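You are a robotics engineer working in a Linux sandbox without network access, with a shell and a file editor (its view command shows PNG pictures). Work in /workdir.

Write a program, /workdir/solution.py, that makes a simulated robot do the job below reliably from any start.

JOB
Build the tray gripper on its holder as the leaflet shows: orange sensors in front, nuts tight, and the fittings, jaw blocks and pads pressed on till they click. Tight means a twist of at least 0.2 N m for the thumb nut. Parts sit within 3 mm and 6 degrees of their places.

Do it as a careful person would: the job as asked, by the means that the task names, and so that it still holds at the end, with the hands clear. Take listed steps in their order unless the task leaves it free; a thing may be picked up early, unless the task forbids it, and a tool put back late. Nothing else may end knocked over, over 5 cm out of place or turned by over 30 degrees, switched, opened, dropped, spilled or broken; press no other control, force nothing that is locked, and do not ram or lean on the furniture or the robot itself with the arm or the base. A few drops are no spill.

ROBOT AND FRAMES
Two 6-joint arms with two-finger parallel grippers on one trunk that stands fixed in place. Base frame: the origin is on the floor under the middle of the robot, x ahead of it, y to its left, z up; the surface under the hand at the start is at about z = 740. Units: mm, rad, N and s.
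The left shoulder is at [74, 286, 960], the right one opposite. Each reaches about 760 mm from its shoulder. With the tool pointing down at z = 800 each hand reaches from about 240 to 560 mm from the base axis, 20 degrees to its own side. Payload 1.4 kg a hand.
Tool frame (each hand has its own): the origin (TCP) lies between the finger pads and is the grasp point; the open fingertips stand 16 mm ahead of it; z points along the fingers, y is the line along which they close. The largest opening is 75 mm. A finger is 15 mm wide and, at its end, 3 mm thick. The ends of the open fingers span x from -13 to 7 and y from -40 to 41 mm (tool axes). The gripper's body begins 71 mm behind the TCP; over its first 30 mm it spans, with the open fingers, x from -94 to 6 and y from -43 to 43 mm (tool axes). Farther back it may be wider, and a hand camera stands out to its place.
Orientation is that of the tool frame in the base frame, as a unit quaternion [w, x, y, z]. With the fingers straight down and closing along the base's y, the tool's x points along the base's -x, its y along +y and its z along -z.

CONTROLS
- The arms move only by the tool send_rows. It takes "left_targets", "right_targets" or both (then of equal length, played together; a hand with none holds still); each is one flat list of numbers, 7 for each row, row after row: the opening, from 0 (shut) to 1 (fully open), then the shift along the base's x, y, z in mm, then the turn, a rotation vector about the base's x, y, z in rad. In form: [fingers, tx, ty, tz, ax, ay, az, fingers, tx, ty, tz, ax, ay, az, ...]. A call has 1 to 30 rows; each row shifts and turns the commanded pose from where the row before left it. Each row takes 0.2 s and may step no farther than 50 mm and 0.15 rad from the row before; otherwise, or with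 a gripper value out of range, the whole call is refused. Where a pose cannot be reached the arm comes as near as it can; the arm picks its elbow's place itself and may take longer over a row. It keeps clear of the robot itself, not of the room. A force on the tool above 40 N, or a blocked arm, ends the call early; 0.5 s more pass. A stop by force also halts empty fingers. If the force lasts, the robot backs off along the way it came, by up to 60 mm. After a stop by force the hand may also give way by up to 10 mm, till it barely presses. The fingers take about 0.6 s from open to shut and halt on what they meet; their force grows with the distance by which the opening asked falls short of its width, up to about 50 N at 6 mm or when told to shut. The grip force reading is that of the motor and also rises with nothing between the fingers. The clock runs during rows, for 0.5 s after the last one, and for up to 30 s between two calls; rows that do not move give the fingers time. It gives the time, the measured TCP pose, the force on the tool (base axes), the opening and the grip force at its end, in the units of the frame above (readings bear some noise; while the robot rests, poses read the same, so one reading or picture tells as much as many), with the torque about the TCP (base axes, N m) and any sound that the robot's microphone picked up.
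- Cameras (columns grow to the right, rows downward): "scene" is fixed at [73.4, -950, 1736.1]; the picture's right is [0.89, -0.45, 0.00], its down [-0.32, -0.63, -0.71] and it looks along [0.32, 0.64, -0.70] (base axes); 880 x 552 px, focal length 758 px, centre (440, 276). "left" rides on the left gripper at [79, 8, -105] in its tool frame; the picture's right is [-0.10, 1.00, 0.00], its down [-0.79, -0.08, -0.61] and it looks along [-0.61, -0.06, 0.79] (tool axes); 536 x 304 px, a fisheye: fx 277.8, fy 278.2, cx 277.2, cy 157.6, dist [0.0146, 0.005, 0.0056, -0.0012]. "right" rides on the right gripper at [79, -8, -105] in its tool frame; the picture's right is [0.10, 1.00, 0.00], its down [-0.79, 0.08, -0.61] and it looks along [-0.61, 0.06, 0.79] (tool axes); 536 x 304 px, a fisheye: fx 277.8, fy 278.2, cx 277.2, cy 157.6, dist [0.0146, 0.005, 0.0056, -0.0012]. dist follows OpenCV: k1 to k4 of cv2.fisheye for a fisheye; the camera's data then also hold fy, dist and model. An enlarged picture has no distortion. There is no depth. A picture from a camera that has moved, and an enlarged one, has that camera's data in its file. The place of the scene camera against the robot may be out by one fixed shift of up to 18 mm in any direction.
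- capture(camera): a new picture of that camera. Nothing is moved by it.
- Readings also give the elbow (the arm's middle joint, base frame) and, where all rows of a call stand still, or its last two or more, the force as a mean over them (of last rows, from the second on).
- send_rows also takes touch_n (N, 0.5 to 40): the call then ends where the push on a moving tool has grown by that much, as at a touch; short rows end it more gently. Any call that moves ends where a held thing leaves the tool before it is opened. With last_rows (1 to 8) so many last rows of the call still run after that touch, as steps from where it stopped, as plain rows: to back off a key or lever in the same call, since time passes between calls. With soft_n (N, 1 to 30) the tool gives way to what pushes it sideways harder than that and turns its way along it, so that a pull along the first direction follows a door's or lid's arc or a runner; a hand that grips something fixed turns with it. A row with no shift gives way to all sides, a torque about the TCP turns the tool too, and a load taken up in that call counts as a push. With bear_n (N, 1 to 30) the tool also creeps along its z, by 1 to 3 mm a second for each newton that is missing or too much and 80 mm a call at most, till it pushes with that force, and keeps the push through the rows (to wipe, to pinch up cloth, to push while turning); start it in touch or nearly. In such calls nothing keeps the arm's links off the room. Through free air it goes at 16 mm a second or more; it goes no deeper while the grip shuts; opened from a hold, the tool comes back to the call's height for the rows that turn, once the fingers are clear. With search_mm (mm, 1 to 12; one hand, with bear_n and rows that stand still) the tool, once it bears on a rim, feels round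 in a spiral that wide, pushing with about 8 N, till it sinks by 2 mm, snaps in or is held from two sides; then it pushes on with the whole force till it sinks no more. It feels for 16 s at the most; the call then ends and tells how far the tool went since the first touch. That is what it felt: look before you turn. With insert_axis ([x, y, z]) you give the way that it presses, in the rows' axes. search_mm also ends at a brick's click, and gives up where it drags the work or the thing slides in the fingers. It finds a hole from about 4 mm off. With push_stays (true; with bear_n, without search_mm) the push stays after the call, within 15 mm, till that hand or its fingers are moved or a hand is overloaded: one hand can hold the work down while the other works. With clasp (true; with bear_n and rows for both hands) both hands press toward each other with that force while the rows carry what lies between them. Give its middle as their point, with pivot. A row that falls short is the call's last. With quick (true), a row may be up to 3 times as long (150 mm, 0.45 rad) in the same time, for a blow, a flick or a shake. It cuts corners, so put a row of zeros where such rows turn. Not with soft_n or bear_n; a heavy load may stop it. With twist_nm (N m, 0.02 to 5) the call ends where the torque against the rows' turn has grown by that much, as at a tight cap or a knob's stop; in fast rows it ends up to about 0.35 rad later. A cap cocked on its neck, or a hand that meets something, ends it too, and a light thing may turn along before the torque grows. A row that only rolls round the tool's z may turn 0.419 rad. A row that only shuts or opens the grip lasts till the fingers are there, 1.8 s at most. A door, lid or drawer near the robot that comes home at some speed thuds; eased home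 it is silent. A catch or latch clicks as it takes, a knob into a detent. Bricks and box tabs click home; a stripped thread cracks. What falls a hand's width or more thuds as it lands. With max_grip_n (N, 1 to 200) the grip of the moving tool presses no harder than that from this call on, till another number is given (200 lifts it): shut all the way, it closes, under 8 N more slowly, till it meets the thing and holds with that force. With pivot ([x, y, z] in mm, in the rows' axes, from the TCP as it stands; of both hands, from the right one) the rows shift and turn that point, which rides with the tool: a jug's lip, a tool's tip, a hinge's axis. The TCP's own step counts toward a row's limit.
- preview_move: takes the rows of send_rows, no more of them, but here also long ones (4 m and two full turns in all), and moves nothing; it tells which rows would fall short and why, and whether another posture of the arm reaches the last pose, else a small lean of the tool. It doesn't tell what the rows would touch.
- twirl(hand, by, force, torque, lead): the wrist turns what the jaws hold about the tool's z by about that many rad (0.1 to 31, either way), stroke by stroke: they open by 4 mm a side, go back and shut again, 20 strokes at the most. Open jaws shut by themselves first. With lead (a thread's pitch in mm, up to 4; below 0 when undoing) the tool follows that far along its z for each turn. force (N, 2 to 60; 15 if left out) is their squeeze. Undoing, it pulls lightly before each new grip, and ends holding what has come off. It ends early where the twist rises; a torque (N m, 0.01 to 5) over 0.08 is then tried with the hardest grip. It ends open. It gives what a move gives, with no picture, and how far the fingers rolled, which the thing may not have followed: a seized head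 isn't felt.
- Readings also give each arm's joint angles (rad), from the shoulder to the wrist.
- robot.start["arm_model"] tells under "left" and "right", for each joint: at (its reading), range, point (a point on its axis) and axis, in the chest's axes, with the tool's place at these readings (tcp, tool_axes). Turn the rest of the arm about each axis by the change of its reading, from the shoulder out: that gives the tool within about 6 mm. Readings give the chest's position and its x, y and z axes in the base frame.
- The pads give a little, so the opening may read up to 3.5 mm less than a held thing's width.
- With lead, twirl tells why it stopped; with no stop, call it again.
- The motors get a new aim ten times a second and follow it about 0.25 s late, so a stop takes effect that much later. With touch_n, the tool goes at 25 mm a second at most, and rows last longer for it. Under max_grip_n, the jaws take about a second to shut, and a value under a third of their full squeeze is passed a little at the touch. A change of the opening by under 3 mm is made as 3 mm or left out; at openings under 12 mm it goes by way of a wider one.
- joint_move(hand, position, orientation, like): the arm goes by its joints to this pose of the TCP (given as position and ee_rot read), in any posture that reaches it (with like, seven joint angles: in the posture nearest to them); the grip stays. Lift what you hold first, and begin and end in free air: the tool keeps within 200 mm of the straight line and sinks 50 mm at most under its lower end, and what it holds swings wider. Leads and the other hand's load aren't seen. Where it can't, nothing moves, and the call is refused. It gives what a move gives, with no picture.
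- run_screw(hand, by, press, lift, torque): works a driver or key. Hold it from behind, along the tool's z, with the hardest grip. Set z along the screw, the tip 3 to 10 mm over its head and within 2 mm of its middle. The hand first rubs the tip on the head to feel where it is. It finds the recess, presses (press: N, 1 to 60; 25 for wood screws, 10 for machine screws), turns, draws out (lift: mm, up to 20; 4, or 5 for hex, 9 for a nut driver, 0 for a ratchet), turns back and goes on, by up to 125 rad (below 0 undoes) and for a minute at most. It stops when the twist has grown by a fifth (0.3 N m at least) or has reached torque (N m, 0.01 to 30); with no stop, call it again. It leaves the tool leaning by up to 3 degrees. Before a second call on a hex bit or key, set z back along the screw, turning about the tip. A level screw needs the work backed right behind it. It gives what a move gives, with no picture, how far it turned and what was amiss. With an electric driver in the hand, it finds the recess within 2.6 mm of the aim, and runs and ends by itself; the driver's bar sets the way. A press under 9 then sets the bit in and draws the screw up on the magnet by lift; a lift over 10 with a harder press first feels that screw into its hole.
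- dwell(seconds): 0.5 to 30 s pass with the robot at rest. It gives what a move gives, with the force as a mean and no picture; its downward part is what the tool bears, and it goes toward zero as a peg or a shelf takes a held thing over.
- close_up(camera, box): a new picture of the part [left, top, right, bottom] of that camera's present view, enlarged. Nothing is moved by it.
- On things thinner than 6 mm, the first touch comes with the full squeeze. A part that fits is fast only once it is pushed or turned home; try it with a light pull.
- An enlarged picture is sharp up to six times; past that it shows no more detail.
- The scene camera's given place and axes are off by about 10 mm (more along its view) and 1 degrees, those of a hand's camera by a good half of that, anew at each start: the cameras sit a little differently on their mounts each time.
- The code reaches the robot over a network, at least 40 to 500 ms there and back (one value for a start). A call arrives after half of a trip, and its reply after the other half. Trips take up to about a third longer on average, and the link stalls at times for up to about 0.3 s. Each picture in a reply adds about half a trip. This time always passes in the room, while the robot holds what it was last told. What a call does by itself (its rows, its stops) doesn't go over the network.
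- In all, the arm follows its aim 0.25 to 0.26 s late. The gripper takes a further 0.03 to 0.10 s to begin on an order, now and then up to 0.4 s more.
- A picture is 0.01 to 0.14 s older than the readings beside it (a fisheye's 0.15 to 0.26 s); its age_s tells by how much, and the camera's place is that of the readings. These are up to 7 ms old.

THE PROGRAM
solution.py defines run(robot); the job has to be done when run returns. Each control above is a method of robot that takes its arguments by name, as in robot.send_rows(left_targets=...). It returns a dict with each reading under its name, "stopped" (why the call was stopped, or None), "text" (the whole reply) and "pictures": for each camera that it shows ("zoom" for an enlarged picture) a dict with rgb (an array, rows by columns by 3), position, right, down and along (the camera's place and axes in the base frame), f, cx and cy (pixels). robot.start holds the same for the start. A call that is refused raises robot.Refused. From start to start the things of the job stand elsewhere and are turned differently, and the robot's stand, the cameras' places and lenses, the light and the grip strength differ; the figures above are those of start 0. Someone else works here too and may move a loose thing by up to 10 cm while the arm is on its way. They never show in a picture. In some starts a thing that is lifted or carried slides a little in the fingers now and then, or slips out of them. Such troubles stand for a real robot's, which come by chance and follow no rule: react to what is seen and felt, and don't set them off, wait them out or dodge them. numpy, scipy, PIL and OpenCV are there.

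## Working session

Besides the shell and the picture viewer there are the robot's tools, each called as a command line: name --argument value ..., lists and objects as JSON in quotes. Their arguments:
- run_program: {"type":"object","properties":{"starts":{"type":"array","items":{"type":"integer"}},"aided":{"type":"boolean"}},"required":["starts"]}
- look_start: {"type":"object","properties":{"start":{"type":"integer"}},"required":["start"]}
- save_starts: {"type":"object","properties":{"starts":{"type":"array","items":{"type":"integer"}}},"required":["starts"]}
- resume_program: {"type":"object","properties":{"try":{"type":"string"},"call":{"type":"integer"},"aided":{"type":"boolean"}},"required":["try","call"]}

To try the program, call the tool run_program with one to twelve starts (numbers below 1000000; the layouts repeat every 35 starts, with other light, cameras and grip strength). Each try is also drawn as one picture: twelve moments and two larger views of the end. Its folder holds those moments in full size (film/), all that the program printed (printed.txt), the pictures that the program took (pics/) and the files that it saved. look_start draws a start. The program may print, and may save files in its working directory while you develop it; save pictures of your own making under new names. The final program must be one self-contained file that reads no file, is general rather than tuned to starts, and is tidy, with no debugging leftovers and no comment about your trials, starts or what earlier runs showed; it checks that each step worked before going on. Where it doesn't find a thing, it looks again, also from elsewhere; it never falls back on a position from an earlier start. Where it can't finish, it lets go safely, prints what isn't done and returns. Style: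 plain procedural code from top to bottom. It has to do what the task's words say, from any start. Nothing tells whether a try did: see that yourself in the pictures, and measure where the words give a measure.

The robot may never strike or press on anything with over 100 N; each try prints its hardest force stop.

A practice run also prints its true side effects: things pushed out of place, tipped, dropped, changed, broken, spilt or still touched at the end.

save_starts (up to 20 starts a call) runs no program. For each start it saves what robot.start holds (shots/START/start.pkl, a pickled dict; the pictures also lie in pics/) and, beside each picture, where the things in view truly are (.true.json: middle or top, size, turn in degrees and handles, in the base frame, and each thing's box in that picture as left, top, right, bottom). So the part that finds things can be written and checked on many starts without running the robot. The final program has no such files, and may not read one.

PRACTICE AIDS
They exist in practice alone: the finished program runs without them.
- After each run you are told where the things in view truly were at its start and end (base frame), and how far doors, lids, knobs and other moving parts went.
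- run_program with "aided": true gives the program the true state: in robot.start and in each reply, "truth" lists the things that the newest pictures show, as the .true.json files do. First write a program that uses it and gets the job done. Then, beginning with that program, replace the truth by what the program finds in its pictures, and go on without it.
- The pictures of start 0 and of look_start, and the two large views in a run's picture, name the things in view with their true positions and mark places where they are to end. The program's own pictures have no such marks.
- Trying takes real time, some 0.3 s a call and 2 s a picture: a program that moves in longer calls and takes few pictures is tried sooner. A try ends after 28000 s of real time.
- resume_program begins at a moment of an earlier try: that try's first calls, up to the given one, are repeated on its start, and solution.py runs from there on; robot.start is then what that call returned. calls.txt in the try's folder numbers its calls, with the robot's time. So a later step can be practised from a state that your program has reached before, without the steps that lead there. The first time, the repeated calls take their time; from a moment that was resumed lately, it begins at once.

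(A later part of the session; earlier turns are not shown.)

```bash
cd /workdir; cat src/60_plan.py
```

```text
# ---------------------------------------------------------------------------------- keeping clear

def finger_at(z, column):
    return np.interp(z, FINGER[::-1, 0], FINGER[::-1, column])


def hand_balls(hand):
    """Balls that fill a gripper: x, y, z, radius, and the side to which they move as it opens."""
    balls = [(x, y, -76, 15, 0) for x in (-85, -59, -32, -6) for y in (-33, -11, 11, 33)]
    balls += [(-44, 0, -110, 33, 0), (-44, 0, -140, 33, 0), (89, 8 if hand == "left" else -8, -119, 16, 0)]
    balls += [(x, 0, -119, 10, 0) for x in (0, 22, 44, 66)]
    for z in (14.8, 11.5, 7.5, 2.5, -3, -10, -18, -27, -37, -50):
        r, back = finger_at(z, 2) / 2, finger_at(z, 1)
        for x in np.linspace(back + r, 6 - r, int((6 - back - 2 * r) / (2.5 + 1.5 * r)) + 2):
            balls += [(x, side * r, z, r, side) for side in (-1, 1)]
    return np.array(balls, float)


BALLS = {hand: hand_balls(hand) for hand in HANDS}


def balls_at(hand, T, gap):
    """The centres and radii of a gripper's balls; the farther from the tips, the more room they are given."""
    balls = BALLS[hand]
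    centres = balls[:, :3] + np.multiply.outer(np.multiply.outer(gap, balls[:, 4] / 2), Y)
    return apply(T, centres), balls[:, 3] + .03 * length(balls[:, :3] - 16 * Z).clip(10, 120) - .3


def arm_balls(hand, q):
    joints = skeleton(hand, q)[1]
    elbow, cuff, wrist = (joints[..., i, None, :] for i in (2, 3, 4))
    return np.concatenate([elbow + (cuff - elbow) * np.linspace(0, 1, 6)[:, None], wrist], axis=-2), np.r_[np.full(6, 50.), 46.]


def distance_to(body, points):
    """A lower bound for how far points, in a shape's frame, are from it."""
    best = np.inf
    for planes, (low, high) in zip(body["planes"], body["boxes"]):
        boxed = length(np.maximum(0, np.maximum(low - points, points - high)))
        depth = depth_outside(planes, points)
        best = np.minimum(best, np.where(boxed > 0, np.maximum(depth, boxed), depth))
    return best


def clearance(centres, radii, obstacles, enough):
    """For each set of balls, how far it keeps from the table and the obstacles, up to enough."""
    points, radii = centres.reshape(-1, 3), np.broadcast_to(radii, centres.shape[:-1]).ravel()
    room = np.minimum(points[:, 2] - radii - TABLE, enough)
    x, y, floor, reach = points[:, 0].copy(), points[:, 1].copy(), points[:, 2] - radii - enough, radii + enough
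    for body, T in obstacles:
        corners = apply(T, body["corners"])
        low, high = corners.min(0), corners.max(0)
        near = np.flatnonzero((floor < high[2]) & (np.abs(y - (low[1] + high[1]) / 2) < reach + (high[1] - low[1]) / 2))
        near = near[np.abs(x[near] - (low[0] + high[0]) / 2) < reach[near] + (high[0] - low[0]) / 2]
        if len(near):
            room[near] = np.minimum(room[near], distance_to(body, apply(inverse(T), points[near])) - radii[near])
    return room.reshape(centres.shape[:-1]).min(-1)


def robot_clearance(hand, T, gap, obstacles, enough, load=None):
    """How far an arm with its tool at the frames T keeps from the obstacles; load: points that ride on the tool."""
    sets = [balls_at(hand, T, gap), arm_balls(hand, joints_for(hand, T)[0])]
    sets += [] if load is None else [(apply(T, load), np.zeros(len(load)))]
    return clearance(np.concatenate([s[0] for s in sets], axis=-2), np.concatenate([s[1] for s in sets]), obstacles, enough)


def bias_of(arm, read=None):
    """By how much an arm's joints truly stand off their readings."""
    read = arm["read"] if read is None else read
    return joints_for(arm["name"], locate_hand(arm, read)[0])[0] - joints_for(arm["name"], read, as_read=True)[0]


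def load_points(arm):
    if arm["holds"] is None:
        return None
    body = SHAPES[arm["holds"]["kind"]]
    return apply(relation(arm["holds"], arm)[0], np.vstack([body["corners"][::3], body["edges"][::4, :3]]))


def hazards():
    """Shapes and frames for the columns in which missing parts most likely are."""
    return [(shape(box((-r - 25, -r - 25, -300), (r + 25, r + 25, .3 * r), edges=False)), shift(t["last"]))
            for t in world["things"] if not t["known"] and t["last"] is not None for r in [SHAPES[t["kind"]]["radius"]]]


def shortest_route(costs):
    """The cheapest chain of stops from stop 0 to stop 1, or None."""
    best, before = costs[0].copy(), np.zeros(len(costs), int)
    for _ in range(4):
        through = best[:, None] + costs
        before = np.where(through.min(0) < best - 1e-9, through.argmin(0), before)
        best = np.minimum(best, through.min(0))
    route = [1]
    while route[0]:
        route.insert(0, before[route[0]])
    return route if np.isfinite(best[1]) else None


def stops_near(arm, T):
    """Joint values through which a tool may leave the frame T, or come to it."""
    inward, end = unit((BASE[arm["name"]] - T[:3, 3]) * [1, 1, 0]), joints_for(arm["name"], T)[0]
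    stops = [shift(up * Z + back * inward) @ T for up in (0, 40, 90, 160) for back in (0, 70, 150) if up or back]
    stops += [shift(up * Z) @ T @ shift(-45 * Z) for up in (0, 50)]
    q, margin = joints_for(arm["name"], np.array(stops), bias_of(arm))
    return [*q[margin > 0], *(np.r_[end[0], upper, 1.4, wrist, end[4] / 2, end[5]] for upper, wrist in ((0, 1.1), (.25, .5)))]


def odd_stops(arm, T, is_clear):
    """Stops in any direction that a hemmed-in tool can reach from the frame T, the highest first."""
    end = joints_for(arm["name"], T)[0]
    q = end + world["random"].normal(size=(150, 6)) * [.2, .2, .25, .3, .3, .3]
    q = np.clip(q, LOWEST + bias_of(arm), HIGHEST + bias_of(arm))
    heights = balls_at(arm["name"], skeleton(arm["name"], q)[0], 0.)[0][..., 2].min(1)
    return [stop for stop in q[np.argsort(-heights)[:90]] if is_clear(end, stop, 3)][:8]


def find_path(arm, goal, gap):
    """Joint values that lead an arm's tool to the frame goal and keep clear, or None."""
    hand, load, other = arm["name"], load_points(arm), other_arm(arm)
    obstacles, ends = bodies(but=[arm["holds"]]) + [(hand_shape(other["gap"]), pose(other))], np.array([pose(arm), goal])
    obstacles += [hazard for hazard in hazards() if robot_clearance(hand, ends, gap, [hazard], 14).min() > 2]
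    tight, low = (robot_clearance(hand, ends, gap, *args, load) - 1 for args in ((obstacles, 14), ([], 60)))

    def effort(a, b):
        tips = skeleton(hand, a)[0][..., :3, 3] - skeleton(hand, b)[0][..., :3, 3]
        return np.maximum(length(tips) / 300, np.abs(a - b).max(-1) * .9) + .15

    def is_clear(a, b, ample):
        """The room that is asked for grows from what there is at the ends; with ample room, so does the height,
        and a load stays over the table."""
        T = skeleton(hand, np.linspace(a, b, int(effort(a, b) * 30) + 2))[0]
        away = length(T[:, None, :3, 3] - ends[:, :3, 3])
        if ample > 10 and (robot_clearance(hand, T, gap, [], 60, load) < np.minimum(55, (low + .3 * away).min(1))).any():
            return False
        if ample > 3 and load is not None and within_table(T[:, :3, 3]).min() < min(50, within_table(ends[:, :3, 3]).min() - 5):
            return False
        needed = np.minimum(ample, (tight + .002 * (ample - 3) ** 2 * away).min(1))
        return (robot_clearance(hand, T, gap, obstacles, 14, load) >= needed).all()

    q = np.array([*joints_for(hand, ends)[0], *stops_near(arm, ends[0]), *stops_near(arm, ends[1])])
    for i, ample in enumerate((13, 8, 8, 3)):
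        if i == 2:
            q = np.array([*q, *odd_stops(arm, ends[0], is_clear), *odd_stops(arm, ends[1], is_clear)])
        costs, checked = effort(q[:, None], q), set()
        while route := shortest_route(costs):
            legs = [leg for leg in zip(route, route[1:]) if leg not in checked]
            if not legs:
                return q[route]
            for a, b in legs:
                checked |= {(a, b), (b, a)}
                if not is_clear(q[a], q[b], ample):
                    costs[a, b] = costs[b, a] = np.inf
                    break
    return None


# ---------------------------------------------------------------------------------- choosing grips

BACK_OFF = 42.  # how far the open hand backs off a part along the fingers
SQUARE = np.zeros(2)  # the skew of fingers that come square to a part's faces

# Ever bolder ways to grip: how much of the safety margins is given up, and the skews in degrees.
BOLDNESS = ((0, [(0, 0)]), (1, [(0, 0)]), (.5, [(0, 15), (12, 0)]), (1, [(12, 15)]), (2, [(0, 0)]), (1, [(0, 30), (22, 0), (20, 20)]))


def grips_of(kind):
    """The ways to hold a part: tool frames and pinched spots in the part's frame, the widths and the costs."""
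    if kind in world["grips"]:
        return world["grips"][kind]
    body, facts, found = SHAPES[kind], KINDS[kind], []
    for point, axis, width, halves, cost in facts["pinches"]:
        grid = np.meshgrid(*(np.linspace(-h, h, int(2 * h) + 1) for h in halves))
        pinched = np.stack(grid, axis=-1).reshape(-1, 3) + point
        anchors = [depth * Z for depth in (2, 8, 12.5, 16.5)] + [(x, 0, 15.3 - 1 * (width <= 8)) for x in (-5, 5) if 2 in halves or width <= 8]
        for y in (axis,) if facts["sides"] > 2 else (axis, -axis):
            z = X if axis[2] else -Z
            for R in turn(np.outer(np.arange(1 if axis[2] and facts["sides"] > 2 else 40) * 9 * DEG, y)) @ np.c_[np.cross(y, z), y, z]:
                for anchor in anchors:
                    T = frame(R, point - R @ anchor)
                    u, _, w = apply(inverse(T), pinched).T
                    touching = pinched[(u < 5.6) & (u > finger_at(w, 1) + .4) & (w < 15.6) & (w > -16)]
                    hold = np.sqrt(12 * touching.var(0).sum()) if len(touching) > 2 else 0
                    if hold > 3:
                        lever = length((touching.mean(0) - body["middle"]) * (1 - np.abs(axis)))
                        found.append((T, width, cost + (14 + 4 * facts["mass"] * lever) / hold, touching.mean(0)))
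    frames, widths, costs, spots = (np.array(column) for column in zip(*found))
    centres, _ = balls_at("left", frames, widths + 1.5)
    radii = BALLS["left"][:, 3] + 5 * (BALLS["left"][:, 4] == 0)
    fine = (distance_to(body, centres) - radii).min(1) > 0
    world["grips"][kind] = {"frames": frames[fine], "widths": widths[fine], "costs": costs[fine], "spots": spots[fine]}
    return world["grips"][kind]


def opening_for(width, skew=SQUARE):
    return np.minimum(width + 10. + 70 * length(skew), 75.)


def pinch_frames(kind, T, seated=False, skew=SQUARE):
    """The tool's frames for a part at the frame T, by grip and spin.
    A skew leans the fingers sideways and turns them about the vertical, both about the pinched spot."""
    grips, spun = grips_of(kind), T @ spins_of(kind, seated)
    spots, tools = np.swapaxes(apply(spun, grips["spots"]), 0, 1), spun @ grips["frames"][:, None]
    turns = turn((skew[0] * np.cross(Z, tools[..., :3, 1]) + skew[1] * Z).reshape(-1, 3))
    return shift(spots) @ frame(turns).reshape(tools.shape) @ shift(-spots) @ tools


def spins_of(kind, seated=False):
    """The turns that leave a part the same. A loose dowel is also the same end for end."""
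    sides = ROUND if seated and kind == "nut" else KINDS[kind]["sides"]
    spins = about(Z, np.arange(sides) * 2 * np.pi / sides)
    return np.concatenate([spins, half_turn(kind, X) @ spins]) if kind == "dowel" and not seated else spins


def posture_costs(hand, tools, way_out, bias, slack=0.):
    """What it costs to work with the tool at these frames, apart from obstacles; infinite out of reach."""
    margin = joints_for(hand, tools, bias)[1] + .04 * slack
    near = margin > 0
    for T in (tools[near] @ shift(-BACK_OFF * Z), shift(way_out) @ tools[near]):
        margin[near] = np.minimum(margin[near], joints_for(hand, T, bias)[1] + .02 + .04 * slack)
    view = np.arcsin(tools[..., 2, :3] @ unit(np.array([79., 0., -105.])))
    costs = ((view - 46 * DEG) / (30 * DEG)) ** 2 + 2 * tools[..., 2, 1] ** 2 + .1 / (np.maximum(margin, 0) + .03)
    return np.where(margin > .025, costs, np.inf)


def tool_costs(hand, tools, gaps, way_out, obstacles, slack=0.):
    """What it costs to take or leave a part with the tool at these frames; infinite where the arm cannot.
    A slack of 1 gives up the safety margins."""
    cost = posture_costs(hand, tools, way_out, bias_of(world[hand]), slack)
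    gaps = np.broadcast_to(gaps, cost.shape)
    for before, after, needed in ((0 * Z, 0 * Z, 1.), (0 * Z, -BACK_OFF * Z, 4.), (way_out, 0 * Z, 2.), (0 * Z, -.4 * BACK_OFF * Z, 1.5)):
        near = np.isfinite(cost)
        if near.any():
            room = robot_clearance(hand, shift(before) @ tools[near] @ shift(after), gaps[near], obstacles, 8) - needed + 1.3 * slack
            cost[near] += np.where(room > 0, .5 / (np.abs(room) + .3), np.inf)
    return cost


def station_costs(thing, T, way_out, seated=False, slack=0., skew=SQUARE):
    """The cost of taking or leaving a part at the frame T, by arm, grip and spin of the part.
    Skewed fingers both have to meet the part, which they turn as they shut."""
    tools, obstacles = pinch_frames(thing["kind"], T, seated, skew), bodies(but=[] if skew.any() else [thing])
    widths = np.broadcast_to(grips_of(thing["kind"])["widths"][:, None], tools.shape[:2])
    costs = np.array([tool_costs(hand, tools, opening_for(widths, skew), way_out, obstacles, slack) for hand in HANDS])
    near = np.isfinite(costs).any(0)
    if skew.any() and near.any():
        centres, radii = balls_at("left", inverse(T) @ tools[near] @ shift(-2 * Z), widths[near] - 1)
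        met = distance_to(SHAPES[thing["kind"]], centres) < radii
        costs[:, near] += np.where(np.all([met[:, BALLS["left"][:, 4] == side].any(1) for side in (-1, 1)], axis=0), 0, np.inf)
    return costs


def way_out_of(thing):
    """The shift that frees a part from where it is."""
    if thing["on"] is None:
        return 30 * Z
    return pose(thing)[:3, 2] * (KINDS[thing["kind"]]["travel"] + 12)


def seat_of(step):
    return pose(step["on"]) @ step["seat"]


def way_to(step, beyond=12.):
    """The shift from a seat to where a part is clear of it by that much."""
    return seat_of(step)[:3, 2] * (KINDS[step["kind"]]["travel"] + beyond)


def free_spots(thing):
    """Open places on the table, spread over its near part."""
    grid = np.stack(np.meshgrid(np.arange(290, 561, 18.), np.arange(-468, 469, 18.), [TABLE + 5]), axis=-1).reshape(-1, 3)
    room = np.min([distance_to(body, apply(inverse(T), grid)) for body, T in bodies(but=[thing])], axis=0)
    room = np.minimum(np.minimum(room, within_table(grid) - 25) - SHAPES[thing["kind"]]["radius"], 70)
    cells = (grid[:, 0] > 420) * 100 + np.round(grid[:, 1] / 150)
    best = [np.flatnonzero(cells == c)[room[cells == c].argmax()] for c in np.unique(cells)]
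    return [grid[i, :2] for i in best if room[i] > 14]


def layovers(thing):
    """Frames in which a part may be set down on its way, with rough costs by arm and grip."""
    kind, grips, spots = thing["kind"], grips_of(thing["kind"]), free_spots(thing)
    frames, costs = [], []
    for rest, price in LAYOVERS[kind]:
        upright_round = KINDS[kind]["sides"] > 2 and abs(rest[2, 2]) > .9
        places = np.array([resting(kind, about(Z, yaw * DEG) @ rest, *spot) for spot in spots
                           for yaw in range(0, 1 if upright_round else 360, 20)])
        tools = spins_of(kind)[:None if KINDS[kind]["sides"] > 2 else 1] @ grips["frames"][:, None]
        gaps = np.broadcast_to(opening_for(grips["widths"])[:, None], tools.shape[:2])
        room = clearance(*balls_at("left", places[0] @ tools, gaps), [], 8) - 1
        cost = np.full((len(places), 2) + room.shape, np.inf, np.float32)
        for i, hand in enumerate(HANDS):
            postures = posture_costs(hand, places[:, None] @ tools[room > 0], 30 * Z, bias_of(world[hand]))
            cost[:, i][:, room > 0] = postures + .5 / (room[room > 0] + .3) + price / 2
        frames.append(places)
        costs.append(cost.min(-1))
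    return np.concatenate(frames), np.concatenate(costs), np.repeat([p for _, p in LAYOVERS[kind]], [len(f) for f in frames])


def plan(thing, seat, at_seat, shunned, slack, skew):
    """The next leg of a part's way to its seat: cost, arm, grip, where it goes and whether that is the seat."""
    kind, grips, leg = thing["kind"], grips_of(thing["kind"]), 5.
    start = station_costs(thing, pose(thing), way_out_of(thing), False, slack, skew)
    taking = start.min(-1) + grips["costs"] + shunned
    if not np.isfinite(taking.min() + at_seat.min()):
        return None
    onward, stop = at_seat.min(-1), np.full(taking.shape, -1)
    exact = {}
    if (taking + onward).min() > taking.min() + onward.min() + leg + 2:
        frames, rough, prices = layovers(thing)
        middles = apply(frames, SHAPES[kind]["middle"])
        for tries in range(31):
            rough[~np.isin(np.arange(len(frames)), list(exact))] += np.inf if tries == 30 else 0
            onward, stop, routes = at_seat.min(-1), np.full(taking.shape, -1), []
            for _ in range(3):
                leaving = (rough + (onward + grips["costs"])).reshape(len(frames), -1)
                routes.append((stop, leaving.argmin(1)))
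                through = rough + (leaving.min(1) + leg)[:, None, None]
                stop = np.where(through.min(0) < onward, through.argmin(0), stop)
                onward = np.minimum(onward, through.min(0))
            unsure, i = [], stop.flat[(taking + onward).argmin()]
            for earlier, choices in routes[::-1]:
                if i >= 0:
                    unsure += [i] * (i not in exact)
                    i = earlier.flat[choices[i]]
            for i in unsure:
                rough[(length(middles - middles[i]) < 40) & ~np.isin(np.arange(len(frames)), list(exact))] += .15
                exact[i] = station_costs(thing, frames[i], 30 * Z)
                rough[i] = exact[i].min(-1) + prices[i] / 2
            if not unsure:
                break
    h, g = np.unravel_index((taking + onward).argmin(), taking.shape)
    if not np.isfinite(taking[h, g] + onward[h, g]):
        return None
    i, tool = stop[h, g], pinch_frames(kind, pose(thing), False, skew)[g, start[h, g].argmin()]
    spin = inverse(pose(thing)) @ tool @ inverse(grips["frames"][g])
    target = seat @ spins_of(kind, True)[at_seat[h, g].argmin()] if i < 0 else frames[i] @ spins_of(kind)[exact[i][h, g].argmin()]
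    return {"cost": taking[h, g] + onward[h, g], "arm": world[HANDS[h]], "spin": spin, "grip": grips["frames"][g],
            "width": grips["widths"][g], "slack": slack, "skew": skew, "target": target, "final": i < 0}


def candidates(kind):
    """The parts that may be taken for a step; one that has strayed comes first."""
    parts = [t for t in things(kind) if not t["done"]]
    return [t for t in parts if t["last"] is not None][:1] or parts


def next_leg(step, shunned):
    """The part that is best taken for a step and its next leg, by bolder grips where there is no safe one. None if there is none."""
    parts = candidates(step["kind"])
    for slack, sizes in BOLDNESS if parts else ():
        at_seat = station_costs(parts[0], seat_of(step), way_to(step), True, slack)
        skews = np.unique([(a * lean, b * yaw) for lean, yaw in sizes for a in (-1, 1) for b in (-1, 1)], axis=0) * DEG
        legs = [(t, leg) for t in parts for skew in skews if t["on"] is None or not skew.any()
                if (leg := plan(t, seat_of(step), at_seat, shunned, slack, skew))]
        if legs:
            return min(legs, key=lambda pair: pair[1]["cost"])
    return None


def fingertip_frames(point):
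    """Tool frames, in many attitudes, whose lowest fingertip corner is at a point."""
    R = np.array([about(Z, yaw * DEG) @ about(Y, (180 - tilt) * DEG) @ about(X, side * DEG)
                  for yaw in range(0, 360, 15) for tilt in range(-54, 73, 9) for side in (-25, 0, 25)])
    return shift(point) @ R @ shift(-16 * Z + np.outer(5 * np.sign(R[:, 2, 0].round(3)), X))


def pushes(thing):
    """Ways to push a part across the table without sliding along it: the point on its outline,
    the direction, and the part's frames after each 5 mm."""
    body, corners = SHAPES[thing["kind"]], corners_of(thing)
    outline = np.insert(ConvexHull(corners[:, :2]).equations, 2, 0, axis=1)
    for way in about(Z, np.arange(16) * np.pi / 8)[:, :3, 0]:
        across = (corners - middle(thing)) @ np.cross(Z, way)
        for aside in (0, .75 * across.min(), .75 * across.max())[:1 + 2 * (body["radius"] > 30)]:
            origin, facing = middle(thing) + aside * np.cross(Z, way), outline[outline[:, :3] @ way < -1e-3]
            entries = -(facing[:, :3] @ origin + facing[:, 3]) / (facing[:, :3] @ way)
            point, inward, frames = origin + entries.max() * way, -facing[entries.argmax(), :3], [pose(thing)]
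            for far in range(0, 90, 5):
                lever = (point + far * way - apply(frames[-1], body["middle"])) * [1, 1, 0]
                rate = np.cross(lever, way)[2] / (.3 * body["radius"] ** 2 + lever @ lever)
                if unit(way - rate * np.cross(Z, lever)) @ inward < .8 and (aside or body["radius"] > 30):
                    break
                frames.append(shift(point + (far + 5) * way) @ about(Z, 5 * rate) @ shift(-point - far * way) @ frames[-1])
                inward = turn(5 * rate * Z) @ inward
            yield point, way, frames


def plan_nudge(thing, slack):
    """How the shut fingertips best push a part to where it is easier to grip:
    arm, tool frame, shift, and where the part's middle will be. None if they cannot."""
    kind, heights, options = thing["kind"], corners_of(thing)[:, 2], []
    obstacles, firm, body = bodies(but=[thing]), bodies(but=loose_things()), SHAPES[thing["kind"]]
    for point, way, frames in pushes(thing):
        tools = fingertip_frames(np.r_[point[:2] - 9 * way[:2], heights.min() + max(2, .3 * np.ptp(heights))])
        costs = np.array([tool_costs(hand, tools, 0., 15 * Z, bodies(), slack) for hand in HANDS])
        for far in (far for far in (15, 30, 45, 65, 90) if far < 5 * len(frames)):
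            there, ends = frames[far // 5], shift((far + 7) * way) @ tools
            ahead = obstacles + [(body, shift(7 * way) @ there)]
            costs = np.maximum(costs, [tool_costs(hand, ends, 0., 15 * Z, ahead, slack) for hand in HANDS])
            if not np.isfinite(costs.min()) or room_for(kind, there, firm) < min(room_for(kind, frames[0], firm), 0) - 2:
                break
            place = apply(there, body["middle"])
            grip = (station_costs(thing, there, 30 * Z, slack=1).min(-1) + grips_of(kind)["costs"]).min()
            reach = min(length((place - BASE[hand])[:2]) for hand in HANDS)
            hand, i = np.unravel_index(costs.argmin(), costs.shape)
            if within_table(place) > 60:
                options.append((min(grip, 30) + reach / 30 + costs.min() / 3 + 3 * world["random"].random(),
                                world[HANDS[hand]], tools[i], (far + 7) * way, place))
    return min(options, key=lambda option: option[0])[1:] if options else None
```

```bash
cd /workdir; cat src/70_motion.py
```

```text
# ---------------------------------------------------------------------------------- moving

def tool_reading(reply, hand):
    w, x, y, z = reply[hand + "_ee_rot"]
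    return frame(Rotation.from_quat([x, y, z, w]).as_matrix(), reply[hand + "_position"])


def listen(reply):
    world["clicks"] += any(sound in str(reply.get("heard", "")) for sound in ("snap", "click"))


def note(reply):
    """Takes over the readings of a reply."""
    for hand in HANDS:
        arm = world[hand]
        arm.update(read=tool_reading(reply, hand), gap=reply[hand + "_finger_gap"], force=np.array(reply[hand + "_force"]))
        if arm["holds"] and arm["gap"] < max(arm["width"] - 5, 1):
            forget(arm["holds"])
            arm["holds"] = None
    listen(reply)


def send(arm, frames=(), rest=1, shut=(), start=None, **options):
    """Sends the tool through frames, given as it would read them, with the fingers shut in those rows.
    Its aim is taken to be at start, or else where it is. Gives the last reply."""
    hand, before = arm["name"], arm["read"]
    frames = np.array([before if start is None else start, *frames])
    steps = [np.r_[b[:3, 3] - a[:3, 3], turn_vector(b[:3, :3] @ a[:3, :3].T)] for a, b in zip(frames, frames[1:])]
    rows = []
    for i, step in enumerate(steps + [np.zeros(6)] * rest):
        parts = int(max(length(step[:3]) / 49, length(step[3:]) / .148) / (3 if options.get("quick") else 1)) + 1
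        rows += [[arm["opening"] * (i not in shut), *map(float, step / parts)]] * parts
    for i in range(0, len(rows), 30):
        reply = world["robot"].send_rows(**{hand + "_targets": sum(rows[i:i + 30], [])}, **options)
        note(reply)
        if reply["stopped"]:
            break
    free = len(frames) > 1 and start is None and not reply["stopped"]
    q = joints_for(hand, frames if free else np.array([before, arm["read"]]), as_read=True)[0]
    for change in np.diff(q, axis=0):
        arm["lag"] = np.clip(arm["lag"] + change / .0016, -1, 1)
    shake(arm, np.abs(q[-1] - q[0]).max(), .02)
    return reply


def set_jaws(arm, gap):
    arm["opening"] = float(gap) / 75
    return send(arm)


def glide(arm, goal, pace=14., **options):
    """Moves the tool straight to a frame, by that many mm a row."""
    start, end = arm["read"], reading_for(arm, goal)
    count = int(max(length(end[:3, 3] - start[:3, 3]) / pace, angle_between(start, end) / .08)) + 1
    return send(arm, between(start, end, count), **options)


def miss(arm, goal, point=16 * Z):
    """How far a point of the tool is from where it would be with the tool at goal, and the angle between the two."""
    T = pose(arm)
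    return length(apply(T, point) - apply(goal, point)), angle_between(T, goal)


def creep(arm, goal, within, point=16 * Z):
    """Glides to a frame, and corrects once more if the joints' friction leaves the tool off it."""
    for _ in range(2):
        distance, angle = miss(arm, goal, point)
        if distance < within and angle < within * DEG:
            break
        share = 1 - .25 * (distance < 2)
        if glide(arm, pose(arm) @ twist(share * untwist(inverse(pose(arm)) @ goal)))["stopped"]:
            break


def push(arm, way, force, pace=3.):
    """Moves the tool by up to way, until it meets that force. Tells whether it did."""
    start, count = arm["read"], int(length(way) / pace) + 1
    if send(arm, shift(np.outer(np.arange(1, count + 1) / count, way)) @ start, 0, touch_n=force)["stopped"]:
        return True
    beyond = start[:3, 3] + way - arm["read"][:3, 3]
    if length(beyond) > 2.5:
        send(arm, shift(np.outer([-.5, -1], beyond)) @ arm["read"], 0)
    return False


def lean(arm, force, point, ahead=0., wiggle=0.):
    """Goes a few mm ahead, presses with a point of the tool, wiggles sideways by so many mm, and eases off again.
    Each joint's aim is set off by just what it gives under that force, so nothing is twisted or pushed aside."""
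    hand, as_read = arm["name"], arm["read"] @ inverse(pose(arm))
    force = as_read[:3, :3] @ force
    there = shift(ahead * unit(force)) @ arm["read"]
    q = joints_for(hand, there, as_read=True)[0]
    _, points, axes = skeleton(hand, q, as_read=True)
    give = np.cross(axes, apply(as_read, point) - points) @ force / STIFFNESS
    give = np.clip(q + give, np.minimum(q, LOWEST), np.maximum(q, HIGHEST)) - q
    count = int(max(length(force) / 6 + 1, np.abs(give).sum() / .1)) + 1
    aims = [*between(arm["read"], there, 2)] if ahead else []
    aims += [*skeleton(hand, q + np.outer(np.arange(1, count + 1) / count, give), as_read=True)[0]]
    if wiggle:
        circle = turn(np.outer(np.arange(9) * 2 * np.pi / 5, unit(force))) @ unit(np.cross(force, X))
        aims += [*(shift(wiggle * np.r_[.5, .7, .8, .9, 1, 1, 1, 1, 0][:, None] * circle) @ aims[-1])]
    if not send(arm, aims, start=arm["read"])["stopped"]:
        send(arm, between(aims[-1], arm["read"], count), 0, start=aims[-1])


def follow(arm, path):
    """Goes along true joint values, more slowly round their corners and with a load."""
    hand, q, pace = arm["name"], [path[0]], 22 if arm["holds"] else 44
    for a, b in zip(path, path[1:]):
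        T = skeleton(hand, np.linspace(a, b, 41))[0]
        turns = angle_between(T[1:], T[:-1])
        way = np.r_[0, np.cumsum(np.maximum(length(np.diff(T[:, :3, 3], axis=0)) / pace, turns / .13))]
        spent = np.r_[0, np.cumsum(np.diff(way) / np.minimum(.4 + .6 * np.minimum(way[1:], way[-1] - way[:-1]), 1))]
        q += list(np.linspace(a, b, 41)[0] + np.outer(
            np.interp(np.linspace(0, spent[-1], int(spent[-1]) + 2)[1:], spent, np.linspace(0, 1, 41)), b - a))
    biases = np.linspace(bias_of(arm), bias_of(arm, reading_for(arm, skeleton(hand, path[-1])[0])), len(q))
    return not send(arm, skeleton(hand, np.array(q) - biases, as_read=True)[0][1:], rest=2)["stopped"]


def travel(arm, goal, gap=None):
    """Takes the tool to a frame on a free way, with the other arm parked. Opens empty fingers to gap on the way."""
    other = other_arm(arm)
    if not other["parked"] and goal is not None:
        travel(other, None)
    arm["parked"] = goal is None
    goal = skeleton(arm["name"], PARKED[arm["name"]])[0] if goal is None else goal
    load = arm["holds"]
    if gap is not None and gap < arm["gap"] - 20:
        set_jaws(arm, gap)
    elif gap is not None:
        arm["opening"] = float(gap) / 75
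    for _ in range(2):
        path = find_path(arm, goal, max(arm["gap"], gap or 0))
        if path is None or arm["holds"] is not load:
            return False
        if follow(arm, path) and miss(arm, goal)[0] < 6:
            return arm["holds"] is load
    return False


# ---------------------------------------------------------------------------------- looking

def snap(arm, pixels=None, least=45):
    """A picture of an arm's camera: the whole view, or a close-up that takes in these pixels of it."""
    robot, hand = world["robot"], arm["name"]
    world["pictures"] += 1
    if pixels is None:
        reply = robot.capture(camera=hand)
    else:
        size = arm["lens"]["size"]
        low, high = np.clip(pixels.min(0), 0, size), np.clip(pixels.max(0), 0, size)
        half = int(np.clip((high - low).max() / 2 + 8, least, size[1] / 2))
        centre = np.clip((low + high) / 2, half, size - half).astype(int)
        reply = robot.close_up(camera=hand, box=np.r_[centre - half, centre + half].tolist())
    listen(reply)
    return read_picture(arm, reply["pictures"][hand if pixels is None else "zoom"])


def look_at(arm, points, but=(), least=70):
    """A close-up of points in the base frame, with the bearings that it gives taken in."""
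    pic = snap(arm, project(arm["lens"], apply(inverse(pose(arm["camera"])), points)), least)
    observe_fingers(pic)
    take_bearings(pic, but)
    return pic


def corners_of(thing):
    return apply(pose(thing), SHAPES[thing["kind"]]["corners"])


def missing():
    """The kinds of which some thing's place is not known, those that are easily told first. A fixture comes with its parts."""
    kinds = [kind for kind in KINDS if any(t["kind"] == kind and not t["known"] for t in world["things"])]
    return [kind for kind in kinds if not any(part == kind for fixture in kinds for part, _ in KIT.get(fixture, ()))]


def sight(arm, T, points, obstacles=None):
    """How well, from 0 to 1, an arm's camera sees points with the tool at the frames T. With obstacles, for one frame."""
    camera = T @ arm["camera"]["base"]
    seen = apply(inverse(camera), points)
    pixels = project(arm["lens"], seen)
    well = inside(arm["lens"], pixels, 25) * (pixels[..., 1] < arm["lens"]["centre"][1] + 20) * np.clip(1.7 - length(seen) / 300, 0, 1)
    return well if obstacles is None else well * ~hidden(camera[:3, 3], points, obstacles + [(hand_shape(75), T)])


def go_and_see(points, been, but=()):
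    """Takes the camera that can do it best to a new place from which these points show. Gives its arm, or None."""
    views, obstacles = [], bodies(but)
    for arm in (world[hand] for hand in HANDS if not world[hand]["holds"]):
        q = world["random"].uniform((-1.4, -.4, .6, 0, -.8, -1.6), (1.4, 1.3, 2.4, 1.4, .8, 1.6), (6000, 6))
        tools = skeleton(arm["name"], q)[0]
        eyes = tools @ arm["camera"]["base"]
        fine = (tools[:, 2, 3] > TABLE + 90) & (tools[:, 0, 3] > 240) & (eyes[:, 2, 2] < -.5)
        tools = tools[fine & np.all([length(eyes[:, :3, 3] - eye) > 110 for eye in been + [0 * Z]], axis=0)]
        tools = tools[np.argsort(-sight(arm, tools, points).mean(1) + .1 * length(tools[:, :3, 3] - points.mean(0)) / 300)[:60]]
        tools = tools[robot_clearance(arm["name"], tools, 75., bodies() + hazards(), 30) > 25][:14]
        views += [(sight(arm, T, points, obstacles).mean() + .05 * (not arm["parked"]), arm, T) for T in tools]
    for _, arm, T in sorted(views, key=lambda view: -view[0])[:3]:
        if travel(arm, T, 75):
            been.append(pose(arm["camera"])[:3, 3])
            return arm
    return None


def lookout_points():
    """The points of TABLE_GRID, lifted out of the fixtures."""
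    covered = np.any([distance_to(body, apply(inverse(T), TABLE_GRID)) < 2 for body, T in bodies()], axis=0)
    return TABLE_GRID + 24 * covered[:, None] * Z


def inspect(arm, pic):
    """Recognises the fixtures in a whole view, and loose parts in close-ups of the spots that are left."""
    observe_fingers(pic)
    if take_bearings(pic):
        forget_the_gone(pic)
    free = recognise(pic, [kind for kind in missing() if kind in FIXTURES])
    note_table(pic)
    eye = pose(arm["camera"])[:3, 3]
    world["unseen"] *= 1 - .8 * sight(arm, pose(arm), lookout_points(), bodies())
    for pixels, _ in blobs(pic, (free > 1) & (pic["colours"][0][..., GREEN] == 0))[:14]:
        distance = length(table_points(pic, pixels).mean(0) - eye)
        if not missing() or distance > 480 or (free[tuple(pixels.astype(int).T[::-1])] > 0).mean() < .4:
            continue
        close = snap(arm, pixels, int(np.clip(18000 / distance, 45, 70)))
        take_bearings(close)
        recognise(close, missing())
        free = open_pixels(pic)


def inspect_for(arm, pic, thing):
    """Takes close-ups of the places in a whole view at which a fallen part may lie."""
    body, tried = SHAPES[thing["kind"]], []
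    for fit in fallen_fits(pic, thing["kind"], []):
        place = apply(fit["T"], body["middle"])
        if len(tried) < 4 and all(length(place - other) > 30 for other in tried):
            tried.append(place)
            if find_fallen(look_at(arm, apply(fit["T"], body["corners"]), least=55), thing, [fit["T"]]):
                return


def viewpoints():
    """Tool frames, high over the table, from which the cameras see all of it."""
    rows = ((270, 990, 0), (400, 975, 12), (500, 955, 28))
    order = ((0, 170), (0, 420), (1, 420), (1, 170), (2, 170), (2, 420))
    return [(world[hand], shift((rows[i][0], side * y, rows[i][1])) @ about(Y, (180 - rows[i][2]) * DEG))
            for hand, side in (("right", -1), ("left", 1)) for i, y in order]


def survey():
    """Looks over the whole table for all things."""
    for arm, T in viewpoints():
        if missing() and travel(arm, T, 75):
            inspect(arm, snap(arm))
    seek(FIXTURES, 20)
    seek(KINDS, 4)


def seek(kinds, views):
    """Looks where missing things are most likely to be, from ever new places and ever less strictly, until all of these kinds are found."""
    been = []
    for _ in range(views):
        lost = [t for t in world["things"] if t["kind"] in kinds and t["kind"] in missing() and not t["known"]]
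        if not lost:
            return
        points = lookout_points()
        odds = sum(.05 if t["last"] is None else .004 + np.exp(-.5 * (length((points - t["last"])[:, :2]) / 75) ** 2) for t in lost)
        odds = odds * world["unseen"] * (within_table(points) > -1)
        if arm := go_and_see(world["random"].choice(points, 120, p=odds / odds.sum()), been):
            pic = snap(arm)
            inspect(arm, pic)
            for thing in lost:
                if not thing["known"] and thing["kind"] not in FIXTURES:
                    inspect_for(arm, pic, thing)
        world["lenience"] = min(world["lenience"] + .015, .1)
```

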